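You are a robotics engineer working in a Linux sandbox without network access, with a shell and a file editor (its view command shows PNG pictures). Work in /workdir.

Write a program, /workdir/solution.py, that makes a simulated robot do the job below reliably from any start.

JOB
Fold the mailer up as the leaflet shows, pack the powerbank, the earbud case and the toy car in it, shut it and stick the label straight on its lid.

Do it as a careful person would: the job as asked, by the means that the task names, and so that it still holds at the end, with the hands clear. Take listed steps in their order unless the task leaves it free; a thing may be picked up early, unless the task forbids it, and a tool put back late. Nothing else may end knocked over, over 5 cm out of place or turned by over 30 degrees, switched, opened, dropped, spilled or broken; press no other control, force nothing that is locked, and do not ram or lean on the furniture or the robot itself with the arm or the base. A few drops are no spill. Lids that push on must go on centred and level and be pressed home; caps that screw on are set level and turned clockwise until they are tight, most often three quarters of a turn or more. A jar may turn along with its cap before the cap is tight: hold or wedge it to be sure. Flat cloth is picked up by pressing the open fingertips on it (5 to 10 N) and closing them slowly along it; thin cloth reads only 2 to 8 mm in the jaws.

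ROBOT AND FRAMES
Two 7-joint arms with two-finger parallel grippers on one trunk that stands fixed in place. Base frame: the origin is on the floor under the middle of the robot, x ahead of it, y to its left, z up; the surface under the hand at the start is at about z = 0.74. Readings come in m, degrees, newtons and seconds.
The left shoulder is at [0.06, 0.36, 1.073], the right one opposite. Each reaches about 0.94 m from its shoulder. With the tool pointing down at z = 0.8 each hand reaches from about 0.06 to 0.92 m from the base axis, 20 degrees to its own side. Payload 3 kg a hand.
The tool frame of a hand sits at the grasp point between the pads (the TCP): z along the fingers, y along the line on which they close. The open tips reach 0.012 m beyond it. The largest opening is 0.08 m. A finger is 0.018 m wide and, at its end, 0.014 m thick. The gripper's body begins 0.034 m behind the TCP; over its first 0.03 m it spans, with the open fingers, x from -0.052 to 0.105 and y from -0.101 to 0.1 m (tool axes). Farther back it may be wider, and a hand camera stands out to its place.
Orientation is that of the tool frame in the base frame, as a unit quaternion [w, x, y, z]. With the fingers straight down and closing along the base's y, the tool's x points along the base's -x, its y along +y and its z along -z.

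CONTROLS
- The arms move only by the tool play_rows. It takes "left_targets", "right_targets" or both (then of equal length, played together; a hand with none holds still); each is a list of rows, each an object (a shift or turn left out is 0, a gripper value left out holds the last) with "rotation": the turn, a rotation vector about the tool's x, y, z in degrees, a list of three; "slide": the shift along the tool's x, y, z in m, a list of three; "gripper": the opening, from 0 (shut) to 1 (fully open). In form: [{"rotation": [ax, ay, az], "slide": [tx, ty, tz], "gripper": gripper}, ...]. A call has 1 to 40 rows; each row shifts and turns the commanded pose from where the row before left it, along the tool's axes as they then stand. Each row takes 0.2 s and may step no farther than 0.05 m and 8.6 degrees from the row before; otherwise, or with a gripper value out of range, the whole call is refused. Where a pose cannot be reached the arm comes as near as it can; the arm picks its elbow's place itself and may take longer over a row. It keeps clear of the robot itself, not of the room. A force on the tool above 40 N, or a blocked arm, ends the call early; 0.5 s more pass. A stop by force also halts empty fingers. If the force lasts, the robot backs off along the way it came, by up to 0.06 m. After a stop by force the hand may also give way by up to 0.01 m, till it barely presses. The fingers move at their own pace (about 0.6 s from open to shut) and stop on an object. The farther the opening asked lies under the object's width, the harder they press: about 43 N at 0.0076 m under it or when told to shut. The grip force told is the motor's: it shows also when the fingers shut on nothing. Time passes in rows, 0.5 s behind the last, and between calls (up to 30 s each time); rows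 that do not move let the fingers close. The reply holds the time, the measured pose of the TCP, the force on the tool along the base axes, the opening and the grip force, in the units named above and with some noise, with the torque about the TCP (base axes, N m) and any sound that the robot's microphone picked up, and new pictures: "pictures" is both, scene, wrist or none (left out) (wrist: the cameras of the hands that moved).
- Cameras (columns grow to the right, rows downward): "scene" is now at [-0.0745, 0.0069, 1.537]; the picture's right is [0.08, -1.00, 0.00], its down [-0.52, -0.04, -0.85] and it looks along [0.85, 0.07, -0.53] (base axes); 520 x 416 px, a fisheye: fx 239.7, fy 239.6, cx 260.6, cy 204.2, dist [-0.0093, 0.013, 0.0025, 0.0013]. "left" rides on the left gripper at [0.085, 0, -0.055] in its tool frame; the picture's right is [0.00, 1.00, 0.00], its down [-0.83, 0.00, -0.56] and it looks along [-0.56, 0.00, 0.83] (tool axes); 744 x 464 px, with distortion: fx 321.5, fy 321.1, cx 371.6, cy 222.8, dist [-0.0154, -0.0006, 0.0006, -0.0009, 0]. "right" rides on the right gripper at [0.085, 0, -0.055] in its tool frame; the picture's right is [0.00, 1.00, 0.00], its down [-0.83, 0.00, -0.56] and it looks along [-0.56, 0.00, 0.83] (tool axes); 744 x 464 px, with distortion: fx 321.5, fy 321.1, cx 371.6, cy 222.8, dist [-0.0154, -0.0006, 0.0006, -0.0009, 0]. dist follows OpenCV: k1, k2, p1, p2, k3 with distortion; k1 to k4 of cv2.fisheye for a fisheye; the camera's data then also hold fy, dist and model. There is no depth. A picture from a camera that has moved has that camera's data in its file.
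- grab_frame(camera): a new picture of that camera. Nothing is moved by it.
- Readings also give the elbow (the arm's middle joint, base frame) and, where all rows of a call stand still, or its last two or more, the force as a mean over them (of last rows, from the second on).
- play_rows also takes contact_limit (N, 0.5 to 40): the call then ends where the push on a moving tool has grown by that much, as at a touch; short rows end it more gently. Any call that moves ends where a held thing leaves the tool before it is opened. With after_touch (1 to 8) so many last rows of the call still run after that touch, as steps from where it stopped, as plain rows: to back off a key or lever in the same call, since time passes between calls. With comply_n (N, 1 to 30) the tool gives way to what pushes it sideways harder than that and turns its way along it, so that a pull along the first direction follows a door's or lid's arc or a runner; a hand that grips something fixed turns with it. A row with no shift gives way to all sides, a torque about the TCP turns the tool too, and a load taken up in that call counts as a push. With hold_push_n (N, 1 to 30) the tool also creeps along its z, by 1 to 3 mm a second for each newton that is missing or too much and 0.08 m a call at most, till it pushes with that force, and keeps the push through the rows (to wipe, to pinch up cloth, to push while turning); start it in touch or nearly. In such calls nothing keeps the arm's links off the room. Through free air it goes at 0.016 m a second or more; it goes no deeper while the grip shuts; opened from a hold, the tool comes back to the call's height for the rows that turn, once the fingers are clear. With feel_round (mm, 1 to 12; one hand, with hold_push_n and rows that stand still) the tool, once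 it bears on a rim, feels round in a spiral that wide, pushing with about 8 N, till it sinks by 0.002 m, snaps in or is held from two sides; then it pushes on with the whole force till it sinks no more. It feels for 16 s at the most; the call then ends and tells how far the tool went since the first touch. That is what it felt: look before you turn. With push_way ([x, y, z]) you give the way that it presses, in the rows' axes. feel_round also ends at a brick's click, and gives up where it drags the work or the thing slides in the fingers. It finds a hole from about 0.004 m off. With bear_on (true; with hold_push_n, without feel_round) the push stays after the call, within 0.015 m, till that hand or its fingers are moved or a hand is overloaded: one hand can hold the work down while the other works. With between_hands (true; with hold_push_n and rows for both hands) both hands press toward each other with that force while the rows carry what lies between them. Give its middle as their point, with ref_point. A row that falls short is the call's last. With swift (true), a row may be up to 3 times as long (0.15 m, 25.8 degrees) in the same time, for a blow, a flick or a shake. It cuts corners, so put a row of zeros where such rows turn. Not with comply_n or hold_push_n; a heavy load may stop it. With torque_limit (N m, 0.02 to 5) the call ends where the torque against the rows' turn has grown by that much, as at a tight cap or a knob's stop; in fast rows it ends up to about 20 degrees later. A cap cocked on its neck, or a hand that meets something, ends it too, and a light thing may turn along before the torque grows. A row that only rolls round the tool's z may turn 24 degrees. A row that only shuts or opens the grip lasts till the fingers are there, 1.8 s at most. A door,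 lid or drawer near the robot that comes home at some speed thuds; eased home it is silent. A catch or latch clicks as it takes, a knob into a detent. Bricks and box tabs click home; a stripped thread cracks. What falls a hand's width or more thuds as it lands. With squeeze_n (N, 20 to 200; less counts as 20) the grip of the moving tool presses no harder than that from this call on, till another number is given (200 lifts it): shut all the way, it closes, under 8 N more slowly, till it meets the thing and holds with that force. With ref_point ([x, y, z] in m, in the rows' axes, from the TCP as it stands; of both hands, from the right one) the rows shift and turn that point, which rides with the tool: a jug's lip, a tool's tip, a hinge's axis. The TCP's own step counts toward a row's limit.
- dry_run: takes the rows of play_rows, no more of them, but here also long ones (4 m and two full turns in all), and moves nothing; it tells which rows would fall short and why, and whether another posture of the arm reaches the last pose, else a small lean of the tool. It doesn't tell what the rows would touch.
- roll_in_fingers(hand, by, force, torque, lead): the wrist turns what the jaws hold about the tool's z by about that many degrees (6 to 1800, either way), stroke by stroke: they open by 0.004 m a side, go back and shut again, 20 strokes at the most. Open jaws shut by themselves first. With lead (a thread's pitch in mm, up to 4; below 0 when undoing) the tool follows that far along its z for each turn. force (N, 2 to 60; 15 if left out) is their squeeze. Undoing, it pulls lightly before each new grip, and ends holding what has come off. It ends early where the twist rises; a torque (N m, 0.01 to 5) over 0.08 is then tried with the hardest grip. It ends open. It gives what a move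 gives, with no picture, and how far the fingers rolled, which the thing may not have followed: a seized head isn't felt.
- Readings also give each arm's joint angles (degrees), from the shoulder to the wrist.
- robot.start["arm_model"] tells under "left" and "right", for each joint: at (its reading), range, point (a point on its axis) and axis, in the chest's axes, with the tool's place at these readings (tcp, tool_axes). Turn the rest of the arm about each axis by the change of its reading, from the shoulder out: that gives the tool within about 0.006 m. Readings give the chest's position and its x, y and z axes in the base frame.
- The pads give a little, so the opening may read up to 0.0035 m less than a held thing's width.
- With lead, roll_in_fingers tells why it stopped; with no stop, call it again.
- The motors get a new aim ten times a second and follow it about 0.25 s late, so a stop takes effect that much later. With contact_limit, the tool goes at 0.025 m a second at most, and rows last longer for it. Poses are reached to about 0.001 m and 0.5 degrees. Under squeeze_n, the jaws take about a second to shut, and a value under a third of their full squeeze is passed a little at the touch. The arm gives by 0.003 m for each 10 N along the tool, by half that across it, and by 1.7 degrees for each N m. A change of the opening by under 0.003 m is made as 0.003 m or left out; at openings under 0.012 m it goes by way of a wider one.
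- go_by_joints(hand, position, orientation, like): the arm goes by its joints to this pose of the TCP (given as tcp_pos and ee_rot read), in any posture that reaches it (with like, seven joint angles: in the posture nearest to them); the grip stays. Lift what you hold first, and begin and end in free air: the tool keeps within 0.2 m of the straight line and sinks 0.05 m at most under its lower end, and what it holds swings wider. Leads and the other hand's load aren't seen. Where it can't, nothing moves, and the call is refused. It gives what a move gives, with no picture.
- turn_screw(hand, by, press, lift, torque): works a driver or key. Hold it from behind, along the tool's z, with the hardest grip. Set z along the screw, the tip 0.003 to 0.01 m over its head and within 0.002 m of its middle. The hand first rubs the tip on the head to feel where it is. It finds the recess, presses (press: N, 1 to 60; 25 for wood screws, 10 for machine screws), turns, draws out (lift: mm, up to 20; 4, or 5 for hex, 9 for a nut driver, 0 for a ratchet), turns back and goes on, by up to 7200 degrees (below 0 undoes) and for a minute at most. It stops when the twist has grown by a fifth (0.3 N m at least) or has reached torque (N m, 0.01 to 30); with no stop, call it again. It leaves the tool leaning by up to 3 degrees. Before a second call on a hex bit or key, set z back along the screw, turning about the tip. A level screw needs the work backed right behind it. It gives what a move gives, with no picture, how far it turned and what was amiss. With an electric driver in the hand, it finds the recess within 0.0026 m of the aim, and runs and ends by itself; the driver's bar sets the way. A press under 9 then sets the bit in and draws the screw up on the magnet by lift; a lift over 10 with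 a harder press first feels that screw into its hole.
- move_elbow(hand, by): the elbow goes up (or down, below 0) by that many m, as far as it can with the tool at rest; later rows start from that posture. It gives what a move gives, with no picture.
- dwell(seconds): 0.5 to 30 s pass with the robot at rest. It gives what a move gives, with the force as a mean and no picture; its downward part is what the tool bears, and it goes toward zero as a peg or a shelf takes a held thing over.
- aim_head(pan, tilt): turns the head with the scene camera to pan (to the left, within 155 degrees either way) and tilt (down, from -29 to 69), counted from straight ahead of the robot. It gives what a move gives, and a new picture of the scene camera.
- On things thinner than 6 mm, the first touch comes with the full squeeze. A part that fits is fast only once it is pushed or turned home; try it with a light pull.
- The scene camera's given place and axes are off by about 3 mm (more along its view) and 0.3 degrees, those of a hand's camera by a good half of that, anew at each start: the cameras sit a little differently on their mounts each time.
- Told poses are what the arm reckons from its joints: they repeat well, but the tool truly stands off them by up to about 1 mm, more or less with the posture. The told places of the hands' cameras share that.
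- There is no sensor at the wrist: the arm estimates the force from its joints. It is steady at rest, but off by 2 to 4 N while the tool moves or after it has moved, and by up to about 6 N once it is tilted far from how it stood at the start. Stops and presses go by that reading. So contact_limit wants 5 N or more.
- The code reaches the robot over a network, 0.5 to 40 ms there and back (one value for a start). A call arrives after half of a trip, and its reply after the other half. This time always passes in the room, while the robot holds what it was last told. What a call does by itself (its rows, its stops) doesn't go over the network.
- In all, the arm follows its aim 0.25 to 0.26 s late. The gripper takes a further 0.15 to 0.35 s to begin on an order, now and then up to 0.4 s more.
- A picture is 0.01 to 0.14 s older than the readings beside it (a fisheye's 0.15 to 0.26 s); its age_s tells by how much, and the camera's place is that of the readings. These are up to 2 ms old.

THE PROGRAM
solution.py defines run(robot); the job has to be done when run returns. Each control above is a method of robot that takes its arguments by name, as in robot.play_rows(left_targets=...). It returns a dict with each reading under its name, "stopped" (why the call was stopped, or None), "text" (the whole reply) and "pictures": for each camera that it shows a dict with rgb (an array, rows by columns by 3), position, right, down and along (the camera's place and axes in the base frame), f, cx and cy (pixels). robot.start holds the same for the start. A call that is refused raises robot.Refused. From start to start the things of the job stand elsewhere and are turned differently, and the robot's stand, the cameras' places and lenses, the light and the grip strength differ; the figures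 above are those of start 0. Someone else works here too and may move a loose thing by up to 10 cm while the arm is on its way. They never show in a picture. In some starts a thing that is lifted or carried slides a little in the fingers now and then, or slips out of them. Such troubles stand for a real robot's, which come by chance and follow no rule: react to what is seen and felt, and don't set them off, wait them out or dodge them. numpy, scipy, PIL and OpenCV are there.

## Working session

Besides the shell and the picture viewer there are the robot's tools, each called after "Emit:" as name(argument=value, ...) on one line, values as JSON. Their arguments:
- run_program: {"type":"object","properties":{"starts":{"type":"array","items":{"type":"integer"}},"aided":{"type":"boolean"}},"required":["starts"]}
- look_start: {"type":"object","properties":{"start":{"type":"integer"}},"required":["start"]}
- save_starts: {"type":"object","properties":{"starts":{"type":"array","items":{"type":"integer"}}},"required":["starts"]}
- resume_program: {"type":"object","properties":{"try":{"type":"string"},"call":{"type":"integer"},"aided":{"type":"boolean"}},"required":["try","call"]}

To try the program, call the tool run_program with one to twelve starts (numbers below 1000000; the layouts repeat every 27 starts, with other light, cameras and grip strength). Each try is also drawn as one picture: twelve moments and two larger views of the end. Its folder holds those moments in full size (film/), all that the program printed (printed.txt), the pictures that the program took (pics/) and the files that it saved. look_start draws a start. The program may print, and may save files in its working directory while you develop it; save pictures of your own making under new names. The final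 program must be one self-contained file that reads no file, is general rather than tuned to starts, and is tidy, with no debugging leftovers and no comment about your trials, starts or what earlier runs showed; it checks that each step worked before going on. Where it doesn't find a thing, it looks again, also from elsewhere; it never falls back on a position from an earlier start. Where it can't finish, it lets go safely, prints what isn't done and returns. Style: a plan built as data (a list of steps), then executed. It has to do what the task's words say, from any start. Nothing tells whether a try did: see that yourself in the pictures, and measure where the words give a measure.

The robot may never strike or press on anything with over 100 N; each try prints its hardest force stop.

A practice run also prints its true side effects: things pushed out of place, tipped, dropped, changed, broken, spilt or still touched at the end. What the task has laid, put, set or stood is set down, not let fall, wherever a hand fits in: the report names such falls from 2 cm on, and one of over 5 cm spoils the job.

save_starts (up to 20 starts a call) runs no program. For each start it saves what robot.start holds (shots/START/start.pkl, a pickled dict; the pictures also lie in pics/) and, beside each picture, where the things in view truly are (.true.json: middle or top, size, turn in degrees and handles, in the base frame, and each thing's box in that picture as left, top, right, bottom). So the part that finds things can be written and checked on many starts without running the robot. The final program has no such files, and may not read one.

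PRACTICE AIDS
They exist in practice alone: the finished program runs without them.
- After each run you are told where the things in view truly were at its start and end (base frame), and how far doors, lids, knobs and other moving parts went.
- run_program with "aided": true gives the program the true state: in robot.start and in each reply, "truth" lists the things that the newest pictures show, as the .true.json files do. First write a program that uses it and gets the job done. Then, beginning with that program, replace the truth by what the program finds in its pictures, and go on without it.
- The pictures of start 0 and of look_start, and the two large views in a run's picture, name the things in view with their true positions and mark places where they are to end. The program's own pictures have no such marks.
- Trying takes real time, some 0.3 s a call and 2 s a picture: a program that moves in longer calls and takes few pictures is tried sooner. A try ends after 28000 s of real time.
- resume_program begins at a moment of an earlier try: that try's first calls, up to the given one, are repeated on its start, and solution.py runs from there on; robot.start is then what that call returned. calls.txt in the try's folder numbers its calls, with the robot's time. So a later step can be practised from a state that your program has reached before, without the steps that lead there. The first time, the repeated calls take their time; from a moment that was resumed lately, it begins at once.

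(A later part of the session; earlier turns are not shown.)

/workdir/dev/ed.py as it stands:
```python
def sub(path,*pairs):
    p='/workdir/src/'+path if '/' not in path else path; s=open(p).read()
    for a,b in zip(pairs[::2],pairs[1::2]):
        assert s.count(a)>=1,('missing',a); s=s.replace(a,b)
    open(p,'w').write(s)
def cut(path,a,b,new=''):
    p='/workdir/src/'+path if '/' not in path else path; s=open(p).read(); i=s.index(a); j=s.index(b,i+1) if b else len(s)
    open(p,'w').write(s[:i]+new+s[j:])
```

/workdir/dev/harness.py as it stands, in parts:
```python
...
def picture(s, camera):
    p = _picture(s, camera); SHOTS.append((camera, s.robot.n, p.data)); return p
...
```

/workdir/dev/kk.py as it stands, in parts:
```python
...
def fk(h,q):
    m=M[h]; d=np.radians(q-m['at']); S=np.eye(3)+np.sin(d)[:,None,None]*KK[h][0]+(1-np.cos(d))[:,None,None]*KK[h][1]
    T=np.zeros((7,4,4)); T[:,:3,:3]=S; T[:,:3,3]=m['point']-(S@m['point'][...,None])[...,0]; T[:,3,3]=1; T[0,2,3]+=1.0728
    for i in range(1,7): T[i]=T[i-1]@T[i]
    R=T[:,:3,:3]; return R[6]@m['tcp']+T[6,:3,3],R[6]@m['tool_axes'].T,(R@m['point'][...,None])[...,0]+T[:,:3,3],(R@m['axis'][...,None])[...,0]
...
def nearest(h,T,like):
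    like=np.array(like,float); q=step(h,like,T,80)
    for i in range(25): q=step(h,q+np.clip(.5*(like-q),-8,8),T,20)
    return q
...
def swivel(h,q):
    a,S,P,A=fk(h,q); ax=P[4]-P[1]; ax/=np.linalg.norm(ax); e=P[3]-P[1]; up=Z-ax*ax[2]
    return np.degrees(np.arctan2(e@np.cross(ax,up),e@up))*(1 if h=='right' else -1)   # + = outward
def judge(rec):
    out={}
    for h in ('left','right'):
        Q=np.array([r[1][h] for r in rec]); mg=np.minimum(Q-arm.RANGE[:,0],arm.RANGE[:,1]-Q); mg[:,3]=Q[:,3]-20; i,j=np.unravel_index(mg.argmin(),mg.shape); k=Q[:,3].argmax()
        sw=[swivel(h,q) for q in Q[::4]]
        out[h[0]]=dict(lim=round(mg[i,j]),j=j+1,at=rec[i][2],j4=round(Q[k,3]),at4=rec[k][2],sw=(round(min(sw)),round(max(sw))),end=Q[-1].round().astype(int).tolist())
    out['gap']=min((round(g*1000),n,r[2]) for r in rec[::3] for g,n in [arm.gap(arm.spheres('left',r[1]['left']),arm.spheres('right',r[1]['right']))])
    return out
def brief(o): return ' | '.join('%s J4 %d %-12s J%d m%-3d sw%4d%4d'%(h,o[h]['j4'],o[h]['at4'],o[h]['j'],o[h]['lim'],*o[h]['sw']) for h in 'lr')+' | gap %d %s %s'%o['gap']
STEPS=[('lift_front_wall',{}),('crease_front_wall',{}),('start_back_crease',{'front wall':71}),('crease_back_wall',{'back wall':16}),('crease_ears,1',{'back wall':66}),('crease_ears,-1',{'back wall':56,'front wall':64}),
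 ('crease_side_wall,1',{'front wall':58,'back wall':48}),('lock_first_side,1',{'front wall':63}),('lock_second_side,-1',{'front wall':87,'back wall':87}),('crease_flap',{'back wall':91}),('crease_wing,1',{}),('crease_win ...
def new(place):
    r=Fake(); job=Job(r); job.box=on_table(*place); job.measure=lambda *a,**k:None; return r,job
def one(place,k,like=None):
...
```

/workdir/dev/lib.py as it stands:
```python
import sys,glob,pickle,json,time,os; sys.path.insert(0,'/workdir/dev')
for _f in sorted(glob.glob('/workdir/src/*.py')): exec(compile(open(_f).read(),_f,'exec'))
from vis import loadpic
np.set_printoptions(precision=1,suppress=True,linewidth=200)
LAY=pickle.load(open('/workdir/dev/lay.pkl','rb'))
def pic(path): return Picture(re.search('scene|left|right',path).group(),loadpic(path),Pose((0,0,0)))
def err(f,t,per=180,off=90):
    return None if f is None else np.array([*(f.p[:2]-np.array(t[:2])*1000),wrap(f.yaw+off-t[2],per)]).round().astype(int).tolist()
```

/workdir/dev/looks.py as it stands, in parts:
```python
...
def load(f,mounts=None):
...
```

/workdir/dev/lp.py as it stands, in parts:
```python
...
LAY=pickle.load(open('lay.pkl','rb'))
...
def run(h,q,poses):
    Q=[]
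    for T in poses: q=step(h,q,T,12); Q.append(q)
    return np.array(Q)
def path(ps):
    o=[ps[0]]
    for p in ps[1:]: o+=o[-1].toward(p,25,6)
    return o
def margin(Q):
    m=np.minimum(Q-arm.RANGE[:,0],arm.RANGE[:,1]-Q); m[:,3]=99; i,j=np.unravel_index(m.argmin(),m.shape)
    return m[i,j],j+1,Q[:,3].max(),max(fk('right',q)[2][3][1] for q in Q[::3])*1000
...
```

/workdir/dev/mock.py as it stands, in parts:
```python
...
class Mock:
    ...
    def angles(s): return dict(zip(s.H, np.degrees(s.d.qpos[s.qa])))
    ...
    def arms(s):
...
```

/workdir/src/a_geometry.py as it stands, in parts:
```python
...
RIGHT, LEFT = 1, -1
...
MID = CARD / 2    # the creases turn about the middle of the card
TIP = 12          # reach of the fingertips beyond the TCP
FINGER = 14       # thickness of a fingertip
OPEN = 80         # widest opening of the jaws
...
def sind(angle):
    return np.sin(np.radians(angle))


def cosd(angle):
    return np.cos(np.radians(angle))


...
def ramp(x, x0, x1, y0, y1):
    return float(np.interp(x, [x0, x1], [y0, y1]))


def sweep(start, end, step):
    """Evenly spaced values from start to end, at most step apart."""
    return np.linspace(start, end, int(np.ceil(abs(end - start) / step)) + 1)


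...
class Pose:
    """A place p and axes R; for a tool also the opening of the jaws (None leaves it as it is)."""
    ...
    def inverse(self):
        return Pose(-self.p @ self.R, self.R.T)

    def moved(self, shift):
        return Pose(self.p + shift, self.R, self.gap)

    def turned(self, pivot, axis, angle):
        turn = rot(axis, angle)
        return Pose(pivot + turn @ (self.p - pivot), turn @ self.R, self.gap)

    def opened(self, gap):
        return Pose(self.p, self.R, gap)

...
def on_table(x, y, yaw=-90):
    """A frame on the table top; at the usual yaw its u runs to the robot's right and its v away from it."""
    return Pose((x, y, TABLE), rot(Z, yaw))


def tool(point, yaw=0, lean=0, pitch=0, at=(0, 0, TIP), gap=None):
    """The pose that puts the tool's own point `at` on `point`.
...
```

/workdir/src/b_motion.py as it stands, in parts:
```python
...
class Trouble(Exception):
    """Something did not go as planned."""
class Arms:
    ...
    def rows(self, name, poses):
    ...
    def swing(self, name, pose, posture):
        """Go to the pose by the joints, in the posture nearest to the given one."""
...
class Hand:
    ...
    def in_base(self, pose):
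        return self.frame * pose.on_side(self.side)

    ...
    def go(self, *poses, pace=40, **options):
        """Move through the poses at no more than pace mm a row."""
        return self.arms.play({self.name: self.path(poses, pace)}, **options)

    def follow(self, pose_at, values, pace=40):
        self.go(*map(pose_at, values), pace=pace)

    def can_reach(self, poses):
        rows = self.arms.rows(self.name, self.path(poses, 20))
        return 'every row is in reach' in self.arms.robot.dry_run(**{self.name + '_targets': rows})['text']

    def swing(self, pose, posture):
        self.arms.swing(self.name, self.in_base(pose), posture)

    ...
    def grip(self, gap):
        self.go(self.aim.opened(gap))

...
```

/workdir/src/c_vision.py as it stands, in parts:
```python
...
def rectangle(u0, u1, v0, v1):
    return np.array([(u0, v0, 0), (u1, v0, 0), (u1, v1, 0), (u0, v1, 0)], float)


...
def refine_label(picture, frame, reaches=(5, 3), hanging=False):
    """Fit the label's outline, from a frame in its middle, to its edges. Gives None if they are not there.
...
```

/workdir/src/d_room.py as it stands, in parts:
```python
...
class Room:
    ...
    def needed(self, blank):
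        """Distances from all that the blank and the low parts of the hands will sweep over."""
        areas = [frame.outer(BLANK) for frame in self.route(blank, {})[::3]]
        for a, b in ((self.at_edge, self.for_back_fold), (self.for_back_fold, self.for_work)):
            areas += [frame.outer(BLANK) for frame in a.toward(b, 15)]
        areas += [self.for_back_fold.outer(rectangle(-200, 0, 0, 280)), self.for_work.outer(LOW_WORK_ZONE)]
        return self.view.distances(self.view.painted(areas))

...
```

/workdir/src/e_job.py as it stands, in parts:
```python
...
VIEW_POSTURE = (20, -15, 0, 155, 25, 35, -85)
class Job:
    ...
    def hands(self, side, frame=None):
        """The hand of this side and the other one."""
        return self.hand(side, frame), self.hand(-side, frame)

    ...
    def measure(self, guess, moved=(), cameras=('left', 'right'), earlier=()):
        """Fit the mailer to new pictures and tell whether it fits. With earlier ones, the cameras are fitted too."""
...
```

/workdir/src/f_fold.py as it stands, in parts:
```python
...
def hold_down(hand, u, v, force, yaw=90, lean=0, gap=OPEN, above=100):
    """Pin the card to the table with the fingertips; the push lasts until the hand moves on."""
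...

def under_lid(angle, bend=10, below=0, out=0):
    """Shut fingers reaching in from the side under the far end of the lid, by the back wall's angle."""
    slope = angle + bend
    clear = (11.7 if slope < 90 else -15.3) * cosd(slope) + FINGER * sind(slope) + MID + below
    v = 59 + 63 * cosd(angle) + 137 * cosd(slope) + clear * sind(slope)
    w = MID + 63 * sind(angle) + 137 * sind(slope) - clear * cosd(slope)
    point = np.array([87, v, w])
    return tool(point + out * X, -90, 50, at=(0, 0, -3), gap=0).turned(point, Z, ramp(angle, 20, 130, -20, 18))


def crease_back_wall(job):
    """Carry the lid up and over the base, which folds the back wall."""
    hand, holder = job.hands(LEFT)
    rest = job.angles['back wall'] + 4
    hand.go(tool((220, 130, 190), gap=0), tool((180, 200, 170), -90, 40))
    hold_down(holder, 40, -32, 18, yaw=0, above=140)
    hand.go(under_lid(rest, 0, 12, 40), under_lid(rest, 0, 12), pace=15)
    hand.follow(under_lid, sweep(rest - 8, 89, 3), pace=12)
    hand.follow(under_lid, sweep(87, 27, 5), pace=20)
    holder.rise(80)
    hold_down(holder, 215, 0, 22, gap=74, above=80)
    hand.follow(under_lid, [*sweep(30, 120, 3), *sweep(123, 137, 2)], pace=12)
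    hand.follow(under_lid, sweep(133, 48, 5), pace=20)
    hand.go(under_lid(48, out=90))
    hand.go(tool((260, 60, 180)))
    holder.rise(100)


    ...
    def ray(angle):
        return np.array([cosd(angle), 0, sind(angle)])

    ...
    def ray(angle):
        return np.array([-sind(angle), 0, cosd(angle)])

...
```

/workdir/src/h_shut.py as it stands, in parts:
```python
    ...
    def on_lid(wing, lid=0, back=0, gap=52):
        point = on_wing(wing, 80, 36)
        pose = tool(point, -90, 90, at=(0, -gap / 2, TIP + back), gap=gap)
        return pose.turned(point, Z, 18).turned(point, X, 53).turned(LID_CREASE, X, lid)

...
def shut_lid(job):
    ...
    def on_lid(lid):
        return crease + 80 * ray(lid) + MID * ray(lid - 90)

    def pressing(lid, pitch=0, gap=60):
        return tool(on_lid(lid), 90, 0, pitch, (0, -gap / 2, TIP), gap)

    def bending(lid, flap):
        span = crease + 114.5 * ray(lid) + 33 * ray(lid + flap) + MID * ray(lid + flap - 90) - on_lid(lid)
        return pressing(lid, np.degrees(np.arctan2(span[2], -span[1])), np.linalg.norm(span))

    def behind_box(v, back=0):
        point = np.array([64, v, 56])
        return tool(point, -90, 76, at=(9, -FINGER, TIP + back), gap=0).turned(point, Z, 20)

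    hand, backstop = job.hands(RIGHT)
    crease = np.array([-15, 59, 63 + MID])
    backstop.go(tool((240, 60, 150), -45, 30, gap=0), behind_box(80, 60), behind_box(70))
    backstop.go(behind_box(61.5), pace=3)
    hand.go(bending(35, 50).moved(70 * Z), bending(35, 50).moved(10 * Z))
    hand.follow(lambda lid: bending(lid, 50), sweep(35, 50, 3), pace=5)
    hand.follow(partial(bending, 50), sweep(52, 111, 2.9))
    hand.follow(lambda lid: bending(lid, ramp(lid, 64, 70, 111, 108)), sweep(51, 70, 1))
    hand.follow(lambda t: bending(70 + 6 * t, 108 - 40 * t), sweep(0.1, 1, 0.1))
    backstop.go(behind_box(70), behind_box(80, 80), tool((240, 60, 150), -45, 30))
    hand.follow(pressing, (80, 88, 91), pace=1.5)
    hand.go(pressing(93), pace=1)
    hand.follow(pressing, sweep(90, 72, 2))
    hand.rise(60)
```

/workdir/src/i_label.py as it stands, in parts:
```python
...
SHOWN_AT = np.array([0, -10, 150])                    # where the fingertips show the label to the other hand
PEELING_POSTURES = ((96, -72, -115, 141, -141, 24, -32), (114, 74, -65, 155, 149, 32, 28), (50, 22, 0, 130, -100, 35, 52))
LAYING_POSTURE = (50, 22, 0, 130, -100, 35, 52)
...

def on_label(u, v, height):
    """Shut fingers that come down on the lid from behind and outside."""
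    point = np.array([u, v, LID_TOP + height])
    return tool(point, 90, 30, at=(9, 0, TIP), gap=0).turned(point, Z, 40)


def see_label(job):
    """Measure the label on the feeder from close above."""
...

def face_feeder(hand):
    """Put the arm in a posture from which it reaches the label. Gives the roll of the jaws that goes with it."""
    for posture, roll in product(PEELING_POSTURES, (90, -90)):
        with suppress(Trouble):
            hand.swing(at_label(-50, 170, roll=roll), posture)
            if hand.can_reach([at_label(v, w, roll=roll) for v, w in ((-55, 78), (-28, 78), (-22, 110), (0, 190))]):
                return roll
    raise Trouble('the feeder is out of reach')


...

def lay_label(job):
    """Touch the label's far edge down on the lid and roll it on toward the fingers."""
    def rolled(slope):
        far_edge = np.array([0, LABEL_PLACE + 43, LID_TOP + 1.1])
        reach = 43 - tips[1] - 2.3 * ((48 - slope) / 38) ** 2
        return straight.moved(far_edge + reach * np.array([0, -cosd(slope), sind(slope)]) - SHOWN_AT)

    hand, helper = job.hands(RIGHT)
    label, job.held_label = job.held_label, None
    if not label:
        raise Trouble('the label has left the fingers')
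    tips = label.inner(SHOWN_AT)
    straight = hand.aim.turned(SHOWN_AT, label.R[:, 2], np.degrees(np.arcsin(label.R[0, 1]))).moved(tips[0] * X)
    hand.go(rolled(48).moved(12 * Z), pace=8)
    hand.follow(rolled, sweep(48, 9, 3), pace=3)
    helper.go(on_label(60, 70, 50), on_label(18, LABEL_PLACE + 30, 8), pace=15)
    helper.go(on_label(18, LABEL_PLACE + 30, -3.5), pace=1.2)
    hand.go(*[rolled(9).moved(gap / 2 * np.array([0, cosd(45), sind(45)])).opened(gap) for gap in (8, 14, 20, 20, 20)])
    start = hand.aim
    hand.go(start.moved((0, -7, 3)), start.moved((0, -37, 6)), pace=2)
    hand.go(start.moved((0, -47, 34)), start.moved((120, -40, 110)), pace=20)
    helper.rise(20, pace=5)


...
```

```bash
cd /workdir/dev && cat > t.py <<'EOF'
from lp import *
def al(v,w,pitch=-45,psi=0): return tool((0,v,w),90,-psi,pitch)
likes=[(-70,54,83,120,-54,74,40),(-50,35,60,125,-40,70,20)]
for k in sorted(range(27),key=lambda k:LAY[k]['label'][0]):
    x,y,a=LAY[k]['label']; F=on_table(x*1000,y*1000,a); B=on_table(520,np.clip(y*1000+430,20,216)); T0=on_table(x*1000,y*1000)*tool((0,30,170),pitch=10)
    out=[]
    for like in likes:
        q0=nearest('right',T0,like)
        ps=[T0]+[F*al(0,150,-25)]+[F*al(v,w) for v,w in ((-30,115),(-39,89),(-28,78),(-22.5,88),(-20,110),(30,175))]+[B*al(v,w) for v,w in ((-10,175),(-23,76),(-60,82))]
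        m=margin(run('right',q0,path(ps))); out.append('sw%4d %4d:%d %3d%5d'%(swivel('right',q0),*m))
    print('%2d %4d %4d %4d'%(k,x*1000,y*1000,a),*out,sep=' |')
EOF
python3 t.py
```

```text
22  428 -459 -127 |sw  55   18:5 174 -377 |sw  36   23:5 172 -107
 1  468 -353  -94 |sw  54    6:5 169 -360 |sw  31    6:5 167 -321
24  523 -315  -99 |sw  53   17:5 160 -311 |sw  25   18:5 156 -276
26  537 -220 -111 |sw  53   32:2 150 -224 |sw  29   39:2 148 -208
 8  560 -400  -96 |sw  54   14:5 153 -399 |sw  27   10:5 149 -340
25  570 -261  -58 |sw  54   14:2 145 -293 |sw  30   20:5 141 -269
16  571 -410  -90 |sw  54   15:5 149 -418 |sw  28   10:5 146 -359
15  573 -382  -81 |sw  54   18:5 148 -399 |sw  28   11:5 145 -350
 0  581 -261 -106 |sw  54   31:5 147 -258 |sw  31   35:5 145 -235
 6  597 -200 -106 |sw  54   31:2 141 -219 |sw  34   39:2 139 -200
13  612 -365 -122 |sw  55   36:5 142 -338 |sw  32   42:5 140 -302
 3  624 -397  -60 |sw  55   13:2 144 -429 |sw  32   31:2 141 -389
20  638 -330  -77 |sw  56   22:5 137 -346 |sw  34   17:5 135 -309
 4  669 -444 -115 |sw  57   28:5 139 -383 |sw  36   31:5 137 -332
 7  680 -468  -95 |sw  57   24:5 141 -405 |sw  36   20:5 138 -350
17  685 -296 -111 |sw  57   35:5 130 -286 |sw  38   41:5 128 -256
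21  696 -432  -56 |sw  58    7:2 141 -439 |sw  37   25:2 138 -394
10  698 -248 -114 |sw  57   34:2 124 -245 |sw  39   44:2 123 -221
11  711 -378  -97 |sw  58   25:5 134 -364 |sw  39   26:5 132 -318
 2  713 -383  -96 |sw  58   25:5 134 -369 |sw  39   25:5 132 -323
 5  717 -372 -118 |sw  58   34:2 131 -342 |sw  40   43:5 130 -302
12  720 -298  -58 |sw  58   14:2 128 -318 |sw  40   29:2 126 -287
14  721 -424  -85 |sw  58   22:2 138 -407 |sw  40   27:5 135 -357
18  731 -358  -96 |sw  59   27:5 131 -345 |sw  41   28:5 129 -305
23  735 -345  -68 |sw  59   16:2 131 -360 |sw  41   31:2 129 -322
19  737 -409  -51 |sw  59    5:2 138 -435 |sw  41   17:2 136 -393
 9  793 -343  -72 |sw  64   15:2 128 -350 |sw  47   25:2 126 -309
```

```bash
cd /workdir/dev && cat > t.py <<'EOF'
from lp import *
def al(v,w,pitch=-45,psi=0): return tool((0,v,w),90,-psi,pitch)
likes=[(-70,54,83,120,-54,74,40),(-60,45,72,122,-47,72,30),(-50,35,60,125,-40,70,20)]
for k in (22,1,24,8,25,16,15,3,20,21,19,9,26):
    x,y,a=LAY[k]['label']; F=on_table(x*1000,y*1000,a); B=on_table(520,np.clip(y*1000+430,20,216)); T0=on_table(x*1000,y*1000)*tool((0,30,170),pitch=10)
    out=[]
    for like in likes[1:2]:
      for psi in (-12,0,12):
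        q0=nearest('right',T0,like)
        ps=[T0]+[F*al(0,150,-25,psi)]+[F*al(v,w,psi=psi) for v,w in ((-30,115),(-39,89),(-28,78),(-22.5,88),(-20,110),(30,175))]
        Q=run('right',q0,path(ps)); m=margin(Q)
        Q2=run('right',Q[-1],path(ps[-1:]+[B*al(v,w,psi=psi) for v,w in ((-10,175),(-23,76),(-60,82))])); m2=margin(Q2)
        out.append('sw%3d %4d:%d %3d /%4d:%d %3d'%(swivel('right',q0),*m[:3],*m2[:3]))
    print('%2d %4d %4d %4d'%(k,x*1000,y*1000,a),*out,sep=' |')
EOF
python3 t.py
```

```text
22  428 -459 -127 |sw 46    2:5 173 /  27:5 168 |sw 46   21:5 173 /  34:1 166 |sw 46   40:1 169 /  34:3 164
 1  468 -353  -94 |sw 42    5:5 165 /  22:2 159 |sw 42    7:5 168 /  32:5 160 |sw 42   20:5 169 /  40:5 160
24  523 -315  -99 |sw 41    7:5 157 /  30:5 150 |sw 41   18:5 159 /  38:5 150 |sw 41   34:5 157 /  42:2 149
 8  560 -400  -96 |sw 42   14:5 148 /  25:5 148 |sw 42   13:5 152 /  35:5 148 |sw 42   21:5 153 /  40:5 146
25  570 -261  -58 |sw 43   18:2 142 /  13:2 138 |sw 43   24:2 143 /  21:2 140 |sw 43   12:5 147 /  28:2 141
16  571 -410  -90 |sw 42   22:5 144 /  22:5 147 |sw 42   14:5 148 /  35:5 147 |sw 42   16:5 151 /  36:5 146
15  573 -382  -81 |sw 42   21:2 143 /  19:2 146 |sw 42   16:5 146 /  33:2 146 |sw 42   13:5 150 /  34:5 146
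 3  624 -397  -60 |sw 44   11:2 134 /  15:2 142 |sw 44   21:2 134 /  24:2 143 |sw 44   22:5 135 /  31:2 143
20  638 -330  -77 |sw 45   21:2 133 /  22:2 136 |sw 45   20:5 136 /  33:2 136 |sw 45   18:5 139 /  37:2 135
21  696 -432  -56 |sw 48    4:2 118 /   9:2 141 |sw 48   15:2 121 /  19:2 140 |sw 48   23:2 121 /  31:2 139
19  737 -409  -51 |sw 50    2:2 109 /   7:2 141 |sw 50   11:2 114 /  16:2 137 |sw 50   21:2 114 /  28:2 136
 9  793 -343  -72 |sw 56   12:2 105 /  16:2 130 |sw 56   22:2 105 /  27:2 127 |sw 56   23:2 107 /  36:2 123
26  537 -220 -111 |sw 42   26:5 152 /  35:2 145 |sw 42   43:5 149 /  36:2 143 |sw 42   55:2 145 /  34:2 139
```

```bash
cd /workdir/dev && cat > t.py <<'EOF'
from ed import *
cut('i_label.py','PEELING_POSTURES =','def on_label','''PEELING_POSTURES = ((-60, 45, 72, 122, -47, 72, 30), (-50, 35, 60, 125, -40, 70, 20), (-70, 54, 83, 120, -54, 74, 40))


def at_label(v, w, gap=0, pitch=-45):
    """Jaws that point ahead and down, one above the other."""
    return tool((0, v, w), 90, pitch=pitch, gap=gap)


''')
cut('i_label.py','def face_feeder','def lay_label','''def swing_elbow_out(hand, way):
    """Put the arm in a posture from which it can follow this way."""
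    for posture in PEELING_POSTURES:
        with suppress(Trouble):
            hand.swing(hand.aim, posture)
            if hand.can_reach(way):
                return
    raise Trouble('the feeder is out of reach')


def see_held_label(job):
    """Hold the label over the box and measure with the other hand's camera how it hangs in the fingers."""
    hand, helper = job.hands(RIGHT)
    expected = job.box * Pose(SHOWN_AT + 27 * Y).turned(SHOWN_AT, X, -50)
    views = [on_label(*place).opened(OPEN) for place in ((120, 110, 90), (130, 130, 115), (145, 95, 100))]
    helper.go(views[0])
    hand.go(at_label(-10, 175), at_label(*SHOWN_AT[1:]), pace=25)
    for view in views:
        helper.go(view)
        label = refine_label(job.eyes.picture('left'), expected, (16, 8, 4, 3), hanging=True)
        if label:
            return job.box.inverse() * label
    raise Trouble('the label is not in the fingers')


def peel_label(job):
    """Pinch the end of the label that juts out of the feeder, lift it off and bring it to the box."""
    see_label(job)
    hand = job.hand(RIGHT, job.label)
    approach = [at_label(0, 150, 30, -25), at_label(-30, 115, 30), at_label(-44, 90, 30)]
    astride, lifted = at_label(-28, 78, 30), at_label(30, 175)
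    swing_elbow_out(hand, [*approach, astride, lifted, job.label.inverse() * job.box * at_label(-10, 175)])
    hand.go(*approach, pace=20)
    hand.go(astride, pace=5)
    hand.go(*[at_label(v, w, gap) for v, w, gap in ((-26, 81, 16), (-26, 81, 16), (-24, 85, 12), (-22.5, 88, 8))])
    hand.grip(4)
    hand.grip(0)
    hand.go(at_label(-22, 95), at_label(-20, 110), pace=3)
    hand.go(lifted, pace=12)
    job.measure(job.angles, cameras=('left',))
    job.held_label = see_held_label(job)


''')
sub('b_motion.py','rows = self.arms.rows(self.name, self.path(poses, 20))','rows = self.arms.rows(self.name, [self.in_base(pose) for pose in poses])')
EOF
python3 t.py; cd ..; grep -n "peel the label" runs/061_start{1,22,19}/log.txt; tail -n 12 runs/061_start22/log.txt | cut -c1-250
```

```text
runs/061_start1/log.txt:76:== peel the label off call 377 t778
runs/061_start22/log.txt:77:== peel the label off call 405 t834
runs/061_start19/log.txt:74:== peel the label off call 365 t762
      err -0.8 -0.0 -0.6 FW+7 L+4 RLW-10 ROW+3 RWT-16 LLW-11 LWT-17
== peel the label off call 405 t834
  ! 413 play_rows ['stopped in row 1 (right hand): the force on the tool passed its limit at 59 N (the readings are from after the stop); the commanded pose is now the measured one']
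    seen (525.3 16.2 -89.7) BW=93 RBE=85 LBE=90 FW=97 RFE=88 LFE=88 L=95 TF=88 RLW=79 ROW=92 RWT=65 RIW=99 LLW=77 LOW=92 LWT=64 LIW=99 q0.88
      err -0.7 -0.8 -0.7 FW+7 L+4 RWT-15 LLW-12 LWT-17
== lay the label on the lid call 424 t862
    seen (525.0 17.1 -89.4) BW=93 RBE=85 LBE=90 FW=96 RFE=89 LFE=89 L=95 TF=88 RLW=78 ROW=93 RWT=67 RIW=99 LLW=76 LOW=92 LWT=65 LIW=99 q0.90
      err -1.0 0.1 -0.4 FW+7 L+4 RLW-12 ROW+3 RWT-14 LLW-13 LWT-16
== press the label on call 436 t889
    seen (525.4 16.5 -89.5) BW=92 RBE=85 LBE=90 FW=96 RFE=89 LFE=89 L=94 TF=88 RLW=76 ROW=92 RWT=67 RIW=99 LLW=75 LOW=92 LWT=65 LIW=99 q0.91
      err -0.6 -0.5 -0.5 FW+7 L+3 RLW-13 ROW+3 RWT-14 LLW-14 LOW+3 LWT-16
END
```

```bash
cd /workdir/dev && cat > t.py <<'EOF'
from ed import *
sub('i_label.py','[at_label(0, 150, 30, -25), at_label(-30, 115, 30), at_label(-44, 90, 30)]','[at_label(0, 150, 34, -25), at_label(-30, 115, 34), at_label(-40, 89, 34)]')
sub('h_shut.py','''    hand, backstop = job.hands(RIGHT)
''','''    hand, backstop = job.hands(LEFT if job.box.p[1] > 90 else RIGHT)
''')
from kk import *
for p in [(510,0),(530,20),(530,89),(510,91),(530,91),(530,150),(530,216),(545,216),(545,89),(545,20)]:
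    rec=one(p,13,{1:VIEW_POSTURE,-1:VIEW_POSTURE}); print(p,brief(judge(rec)),[round(min(r[1][h][3] for r in rec)) for h in ('left','right')])
EOF
python3 t.py; cd ..; grep -h "edge " runs/061*/log.txt | grep -v "=="
```

```text
    edge 360.0 [450.  18.] [467.  60.] [510. 126.] [524.  52.] -96
    edge 316.0 [406.  18.] [477.  60.] [515. 108.] [508.  28.] -102
    edge 460.0 [550.  18.] [538.  42.] [538.  18.] [580.  -4.] -84
    edge 264.0 [366.  18.] [477.  42.] [520.  18.] [ 572. -140.] -166
    edge 268.0 [370.  24.] [453.3 120. ] [515. 210.] [612. 132.] -32
    edge 272.0 [374.  18.] [477.  42.] [520.  18.] [508. -20.] 46Traceback (most recent call last):
  File "/workdir/dev/t.py", line 8, in <module>
    rec=one(p,13,{1:VIEW_POSTURE,-1:VIEW_POSTURE}); print(p,brief(judge(rec)),[round(min(r[1][h][3] for r in rec)) for h in ('left','right')])
  File "/workdir/dev/kk.py", line 70, in one
    job.look()
    ~~~~~~~~^^
  File "/workdir/src/e_job.py", line 80, in look
    raise Trouble('the mailer cannot be made out')
lib.Trouble: the mailer cannot be made out
```

```bash
cd /workdir/dev && sed -i 's/job.measure=lambda \*a,\*\*k:None/job.measure=lambda *a,**k:True/' kk.py && cat > t.py <<'EOF'
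from kk import *
for p in [(510,0),(530,20),(530,89),(510,91),(530,91),(530,150),(530,216),(545,216),(545,89),(545,20)]:
    rec=one(p,13,{1:VIEW_POSTURE,-1:VIEW_POSTURE}); print(p,brief(judge(rec)),[round(min(r[1][h][3] for r in rec)) for h in ('left','right')])
EOF
python3 t.py
```

```text
(510, 0) l J4 145 look:74      J2 m46  sw  -1   7 | r J4 145 shut_lid:97  J6 m40  sw -15   6 | gap 40 cam-body shut_lid:100 [92, 95]
(530, 20) l J4 142 look:74      J2 m43  sw  -2   5 | r J4 140 shut_lid:97  J6 m40  sw -17   6 | gap 40 cam-body shut_lid:100 [86, 87]
(530, 89) l J4 143 look:74      J2 m42  sw  -4   2 | r J4 136 shut_lid:97  J6 m47  sw -14   9 | gap 40 cam-body shut_lid:100 [85, 73]
(510, 91) l J4 147 look:74      J6 m35  sw -15   4 | r J4 139 look:74      J2 m43  sw  -1  11 | gap 40 body-cam shut_lid:100 [107, 89]
(530, 91) l J4 143 look:74      J6 m19  sw -30   4 | r J4 136 look:74      J2 m41  sw   0  10 | gap 40 body-cam shut_lid:100 [103, 84]
(530, 150) l J4 147 shut_lid:105 J6 m7   sw -41   4 | r J4 131 look:74      J2 m37  sw   0  13 | gap 40 body-cam shut_lid:100 [108, 80]
(530, 216) l J4 154 shut_lid:102 J6 m0   sw -40   4 | r J4 124 look:74      J2 m32  sw   1  16 | gap 40 body-cam shut_lid:100 [113, 72]
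(545, 216) l J4 154 shut_lid:102 J6 m6   sw -30   3 | r J4 121 look:74      J2 m30  sw   0  15 | gap 40 body-cam shut_lid:100 [110, 67]
(545, 89) l J4 141 look:74      J2 m40  sw  -4   2 | r J4 133 shut_lid:97  J6 m47  sw -15   9 | gap 40 cam-body shut_lid:100 [80, 68]
(545, 20) l J4 139 look:74      J2 m41  sw  -3   5 | r J4 138 shut_lid:97  J6 m39  sw -18   6 | gap 40 cam-body shut_lid:100 [82, 83]
```

```bash
cd /workdir/dev && cat > t.py <<'EOF'
from ed import *
sub('h_shut.py','LEFT if job.box.p[1] > 90 else RIGHT','RIGHT')
from kk import *
for p in [(515,210),(530,216)]:
    rec=one(p,13,{1:VIEW_POSTURE,-1:VIEW_POSTURE}); print(p,brief(judge(rec)))
    B=on_table(*p); last=None
    for i,(P,Q,t) in enumerate(rec):
        T=B.inverse()*P['right']
        if t.startswith('shut') and (last is None or np.linalg.norm(T.p-last)>12):
            last=T.p; a,S,PP,A=fk('right',Q['right']); print(t,T.p.round(),'pitch %.0f'%np.degrees(np.arctan2(-T.R[1,2],-T.R[2,2])),'gap %.0f'%T.gap,Q['right'].round(),'err %.0f'%np.linalg.norm(a*1000-P['right'].p))
EOF
python3 t.py | head -60
```

```text
(515, 210) l J4 144 look:74      J2 m40  sw  -8   3 | r J4 127 shut_lid:97  J4 m-94 sw-180 179 | gap 42 cam-body shut_lid:100
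shut_lid:97 [217. -25. 262.] pitch -0 gap 80 [ 28.   3.  10. 127.  11.  44. -49.] err 0
shut_lid:99 [178. -22. 256.] pitch 5 gap 62 [ 29.  10.  11. 118.  10.  51. -48.] err 0
shut_lid:99 [140. -19. 250.] pitch 10 gap 62 [ 30.  18.  12. 108.  10.  58. -47.] err 0
shut_lid:99 [101. -16. 244.] pitch 16 gap 62 [ 32.  26.  13.  96.  10.  66. -46.] err 1
shut_lid:99 [ 62. -13. 239.] pitch 21 gap 62 [ 34.  35.  14.  82.  10.  76. -44.] err 0
shut_lid:99 [ 24. -10. 233.] pitch 26 gap 62 [ 36.  47.  15.  63.   9.  87. -42.] err 1
shut_lid:99 [-15.  -6. 227.] pitch 31 gap 62 [ 42.  70.  16.  22.   8. 108. -38.] err 10
shut_lid:99 [-15.  -6. 197.] pitch 31 gap 62 [ 42.  72.  17.  22.   6. 107. -39.] err 12
shut_lid:99 [-15.  -6. 167.] pitch 31 gap 62 [ 42.  75.  19.  22.   5. 104. -39.] err 8
shut_lid:100 [-15.  -9. 155.] pitch 29 gap 62 [ 42.  77.  21.  21.   2. 102. -39.] err 0
shut_lid:100 [-15. -20. 146.] pitch 22 gap 62 [ 49.  91.  18.  -5.  -1. 109. -39.] err 0
shut_lid:101 [-15. -28. 136.] pitch 15 gap 62 [ 53.  97.  15. -16.  -3. 108. -39.] err 0
shut_lid:101 [-15. -25. 125.] pitch -11 gap 43 [ 58. 111.   4. -36. -13.  98. -36.] err 0
shut_lid:102 [-15. -31. 113.] pitch -21 gap 41 [ 59. 117.   0. -41. -18.  93. -34.] err 0
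shut_lid:102 [-15. -36. 102.] pitch -28 gap 41 [ 60. 121.  -3. -44. -22.  89. -31.] err 0
shut_lid:103 [-15. -42.  91.] pitch -30 gap 46 [ 60. 123.  -4. -45. -23.  87. -29.] err 0
shut_lid:105 [-15. -51.  82.] pitch 0 gap 60 [ 58. 112.   9. -33.  -8. 101. -36.] err 0
shut_lid:107 [-15. -49.  94.] pitch 0 gap 60 [ 58. 111.   9. -33.  -8. 102. -37.] err 0
shut_lid:108 [-15. -47. 122.] pitch 0 gap 60 [ 58. 108.   8. -33.  -8. 104. -37.] err 0
shut_lid:108 [-15. -47. 142.] pitch 0 gap 60 [ 58. 106.   8. -33.  -8. 106. -37.] err 0
shut_lid:108 [-15. -47. 162.] pitch 0 gap 60 [ 58. 104.   8. -32.  -8. 108. -37.] err 0
(530, 216) l J4 141 look:74      J2 m38  sw  -9   2 | r J4 124 shut_lid:97  J4 m7   sw  -5  20 | gap 44 cam-body shut_lid:100
shut_lid:97 [217. -25. 262.] pitch -0 gap 80 [ 28.   6.   9. 124.  10.  45. -49.] err 0
shut_lid:99 [178. -22. 256.] pitch 5 gap 62 [ 29.  13.  10. 114.  10.  52. -48.] err 0
shut_lid:99 [140. -19. 250.] pitch 10 gap 62 [ 31.  20.  11. 104.  10.  60. -47.] err 0
shut_lid:99 [101. -16. 244.] pitch 16 gap 62 [ 32.  28.  12.  92.  10.  68. -46.] err 1
shut_lid:99 [ 62. -13. 239.] pitch 21 gap 62 [ 34.  38.  13.  77.   9.  78. -44.] err 0
shut_lid:99 [ 24. -10. 233.] pitch 26 gap 62 [ 37.  52.  14.  54.   9.  91. -42.] err 0
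shut_lid:99 [-15.  -6. 227.] pitch 31 gap 62 [ 40.  68.  19.  27.   5. 105. -39.] err 23
shut_lid:99 [-15.  -6. 197.] pitch 31 gap 62 [ 38.  69.  24.  27.   0. 104. -38.] err 29
shut_lid:99 [-15.  -6. 167.] pitch 31 gap 62 [ 39.  71.  24.  27.  -0. 103. -38.] err 35
shut_lid:100 [-15.  -9. 155.] pitch 29 gap 62 [ 40.  74.  23.  27.  -0. 101. -39.] err 17
shut_lid:100 [-15. -20. 146.] pitch 22 gap 62 [ 39.  62.  21.  49.  -2.  84. -39.] err 1
shut_lid:101 [-15. -28. 136.] pitch 15 gap 62 [ 39.  55.  19.  63.  -4.  72. -37.] err 0
shut_lid:101 [-15. -25. 125.] pitch -11 gap 43 [ 48.  45.   9.  84. -21.  46. -23.] err 0
shut_lid:102 [-15. -31. 113.] pitch -21 gap 41 [ 54.  44.   2.  90. -30.  38. -12.] err 0
shut_lid:102 [-15. -36. 102.] pitch -28 gap 41 [ 60.  44.  -4.  92. -38.  34.  -3.] err 0
shut_lid:103 [-15. -42.  91.] pitch -30 gap 46 [ 62.  45.  -6.  93. -41.  32.   1.] err 0
shut_lid:105 [-15. -51.  82.] pitch 0 gap 60 [ 43.  50.  15.  82. -15.  50. -28.] err 0
shut_lid:107 [-15. -49.  94.] pitch 0 gap 60 [ 43.  49.  15.  82. -14.  51. -28.] err 0
shut_lid:108 [-15. -47. 122.] pitch 0 gap 60 [ 43.  47.  15.  82. -14.  54. -28.] err 0
shut_lid:108 [-15. -47. 142.] pitch 0 gap 60 [ 43.  45.  16.  81. -13.  55. -29.] err 0
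shut_lid:108 [-15. -47. 162.] pitch 0 gap 60 [ 42.  43.  16.  81. -13.  57. -29.] err 0
```

```bash
cd /workdir/dev && cat > t.py <<'EOF'
from ed import *
cut('h_shut.py','    def pressing(lid, pitch=0, gap=60):','    def behind_box','''    def pressing(lid):
        return tool(on_lid(lid), 90, at=(0, -30, TIP), gap=60)

    def bending(lid, flap=50):
        on_flap = crease + 114.5 * ray(lid) + 33 * ray(lid + flap) + MID * ray(lid + flap - 90)
        span = on_flap - on_lid(lid)
        pitch, gap = np.degrees(np.arctan2(span[2], -span[1])), np.linalg.norm(span)
        return tool(on_flap, 90, 0, min(pitch, 16), (0, gap / 2, TIP), gap)

''')
sub('h_shut.py','''    hand.go(bending(35, 50).moved(70 * Z), bending(35, 50).moved(10 * Z))
    hand.follow(lambda lid: bending(lid, 50), sweep(35, 50, 3), pace=5)
''','''    hand.go(bending(ajar).moved(40 * Z), bending(ajar).moved(12 * Z))
    hand.follow(bending, sweep(ajar, 50, 2), pace=6)
''','''    crease = np.array([-15, 59, 63 + MID])
''','''    crease, ajar = np.array([-15, 59, 63 + MID]), min(job.lid_tilt, 45)
''')
cut('f_fold.py','def under_lid','    hand.follow(under_lid, sweep(87, 27','''def under_lid(angle, bend=10, out=0):
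    """Shut fingers reaching in from the side under the tuck flap, by the back wall's angle."""
    slope = angle + bend
    reach = ramp(slope, 20, 90, 157, 137)
    clear = (11.7 if slope < 90 else -15.3) * cosd(slope) + FINGER * sind(slope) + MID
    v = 59 + 63 * cosd(angle) + reach * cosd(slope) + clear * sind(slope)
    w = MID + 63 * sind(angle) + reach * sind(slope) - clear * cosd(slope)
    point = np.array([87 + out, v, w])
    return tool(point, -90, 50, at=(0, 0, -3), gap=0).turned(point, Z, ramp(angle, 10, 130, -28, 18))


def crease_back_wall(job):
    """Carry the lid up and over the base, which folds the back wall."""
    hand, holder = job.hands(LEFT)
    low = max(job.angles['back wall'] - 3, 11)
    hand.go(tool((220, 130, 190), gap=0), tool((180, 200, 170), -90, 40))
    hold_down(holder, 40, -32, 18, yaw=0, above=140)
    hand.go(under_lid(low, 0, 32).moved(40 * Z), pace=20)
    hand.go(under_lid(low, 0, 32), under_lid(low, 0), pace=8)
    hand.follow(under_lid, sweep(low - 6, 89, 3), pace=12)
''')
sub('d_room.py','rectangle(-200, 0, 0, 280)','rectangle(-215, 0, 0, 285)')
from kk import *
for p in [(420,0),(453,120),(477,42),(538,42),(560,42),(560,0)]:
    rec=one(p,3,{1:VIEW_POSTURE,-1:VIEW_POSTURE}); print(p,brief(judge(rec)),[round(min(r[1][h][3] for r in rec)) for h in ('left','right')])
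for p in [(510,0),(515,210),(530,216),(545,20)]:
    STEPS[13][1]['lid']=25
    rec=one(p,13,{1:VIEW_POSTURE,-1:VIEW_POSTURE}); print(p,brief(judge(rec)),[round(min(r[1][h][3] for r in rec)) for h in ('left','right')])
print(sorted(round(l['edge']*1000) for l in LAY.values()) if isinstance(LAY,dict) else LAY[0])
EOF
python3 t.py; cd ..; python3 -c "
import json,glob
t=json.load(open(glob.glob('shots/4/pics/*scene*.true.json')[0]))
t=t if isinstance(t,list) else t.get('things',t)
print([x for x in t if 'leaf' in x['name'] or 'feeder' in x['name']])"
```

```text
(420, 0) l J4 158 crease_b:126 J2 m51  sw  -1  10 | r J4 158 look:74      J6 m39  sw  -8   6 | gap 91 cam-l7 crease_b:123 [100, 141]
(453, 120) l J4 158 crease_b:126 J2 m52  sw  -2   4 | r J4 146 crease_b:118 J6 m47  sw  -2   6 | gap 91 cam-l7 crease_b:123 [100, 120]
(477, 42) l J4 155 look:74      J2 m47  sw  -2   6 | r J4 152 crease_b:118 J6 m45  sw  -4   6 | gap 91 cam-l7 crease_b:123 [91, 129]
(538, 42) l J4 144 look:74      J2 m38  sw  -7   0 | r J4 141 crease_b:118 J6 m50  sw  -1   4 | gap 91 cam-l7 crease_b:123 [75, 119]
(560, 42) l J4 140 look:74      J2 m34  sw  -9   0 | r J4 137 look:74      J6 m52  sw  -3   3 | gap 91 cam-l7 crease_b:123 [68, 115]
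(560, 0) l J4 139 look:74      J2 m32  sw  -8   0 | r J4 139 crease_b:119 J6 m51  sw  -2   3 | gap 91 cam-l7 crease_b:123 [64, 121]
(510, 0) l J4 145 look:74      J2 m46  sw  -1   7 | r J4 145 shut_lid:99  J6 m43  sw -14   5 | gap 48 cam-body shut_lid:102 [92, 104]
(515, 210) l J4 144 look:74      J2 m40  sw  -8   3 | r J4 127 shut_lid:99  J4 m30  sw -11  11 | gap 48 cam-body shut_lid:102 [81, 50]
(530, 216) l J4 141 look:74      J2 m38  sw  -9   2 | r J4 124 shut_lid:99  J4 m13  sw -12  11 | gap 48 cam-body shut_lid:102 [75, 33]
(545, 20) l J4 139 look:74      J2 m41  sw  -3   5 | r J4 138 shut_lid:99  J6 m40  sw -18   5 | gap 48 cam-body shut_lid:102 [82, 93]
[261, 265, 267, 269, 271, 273, 309, 315, 315, 321, 321, 323, 359, 361, 361, 363, 365, 365, 367, 367, 369, 407, 407, 411, 415, 417, 459]
[{'name': 'label feeder', 'centre': [0.705, -0.461, 0.777], 'size': [0.12, 0.118, 0.075], 'yaw': -115.0, 'tilt': 0, 'foot_top_z': [0.74, 0.815], 'box': [307, 138, 338, 167]}]
```

```bash
cd /workdir && ./build vision=1 truth=0
```

```text
(no output)
```

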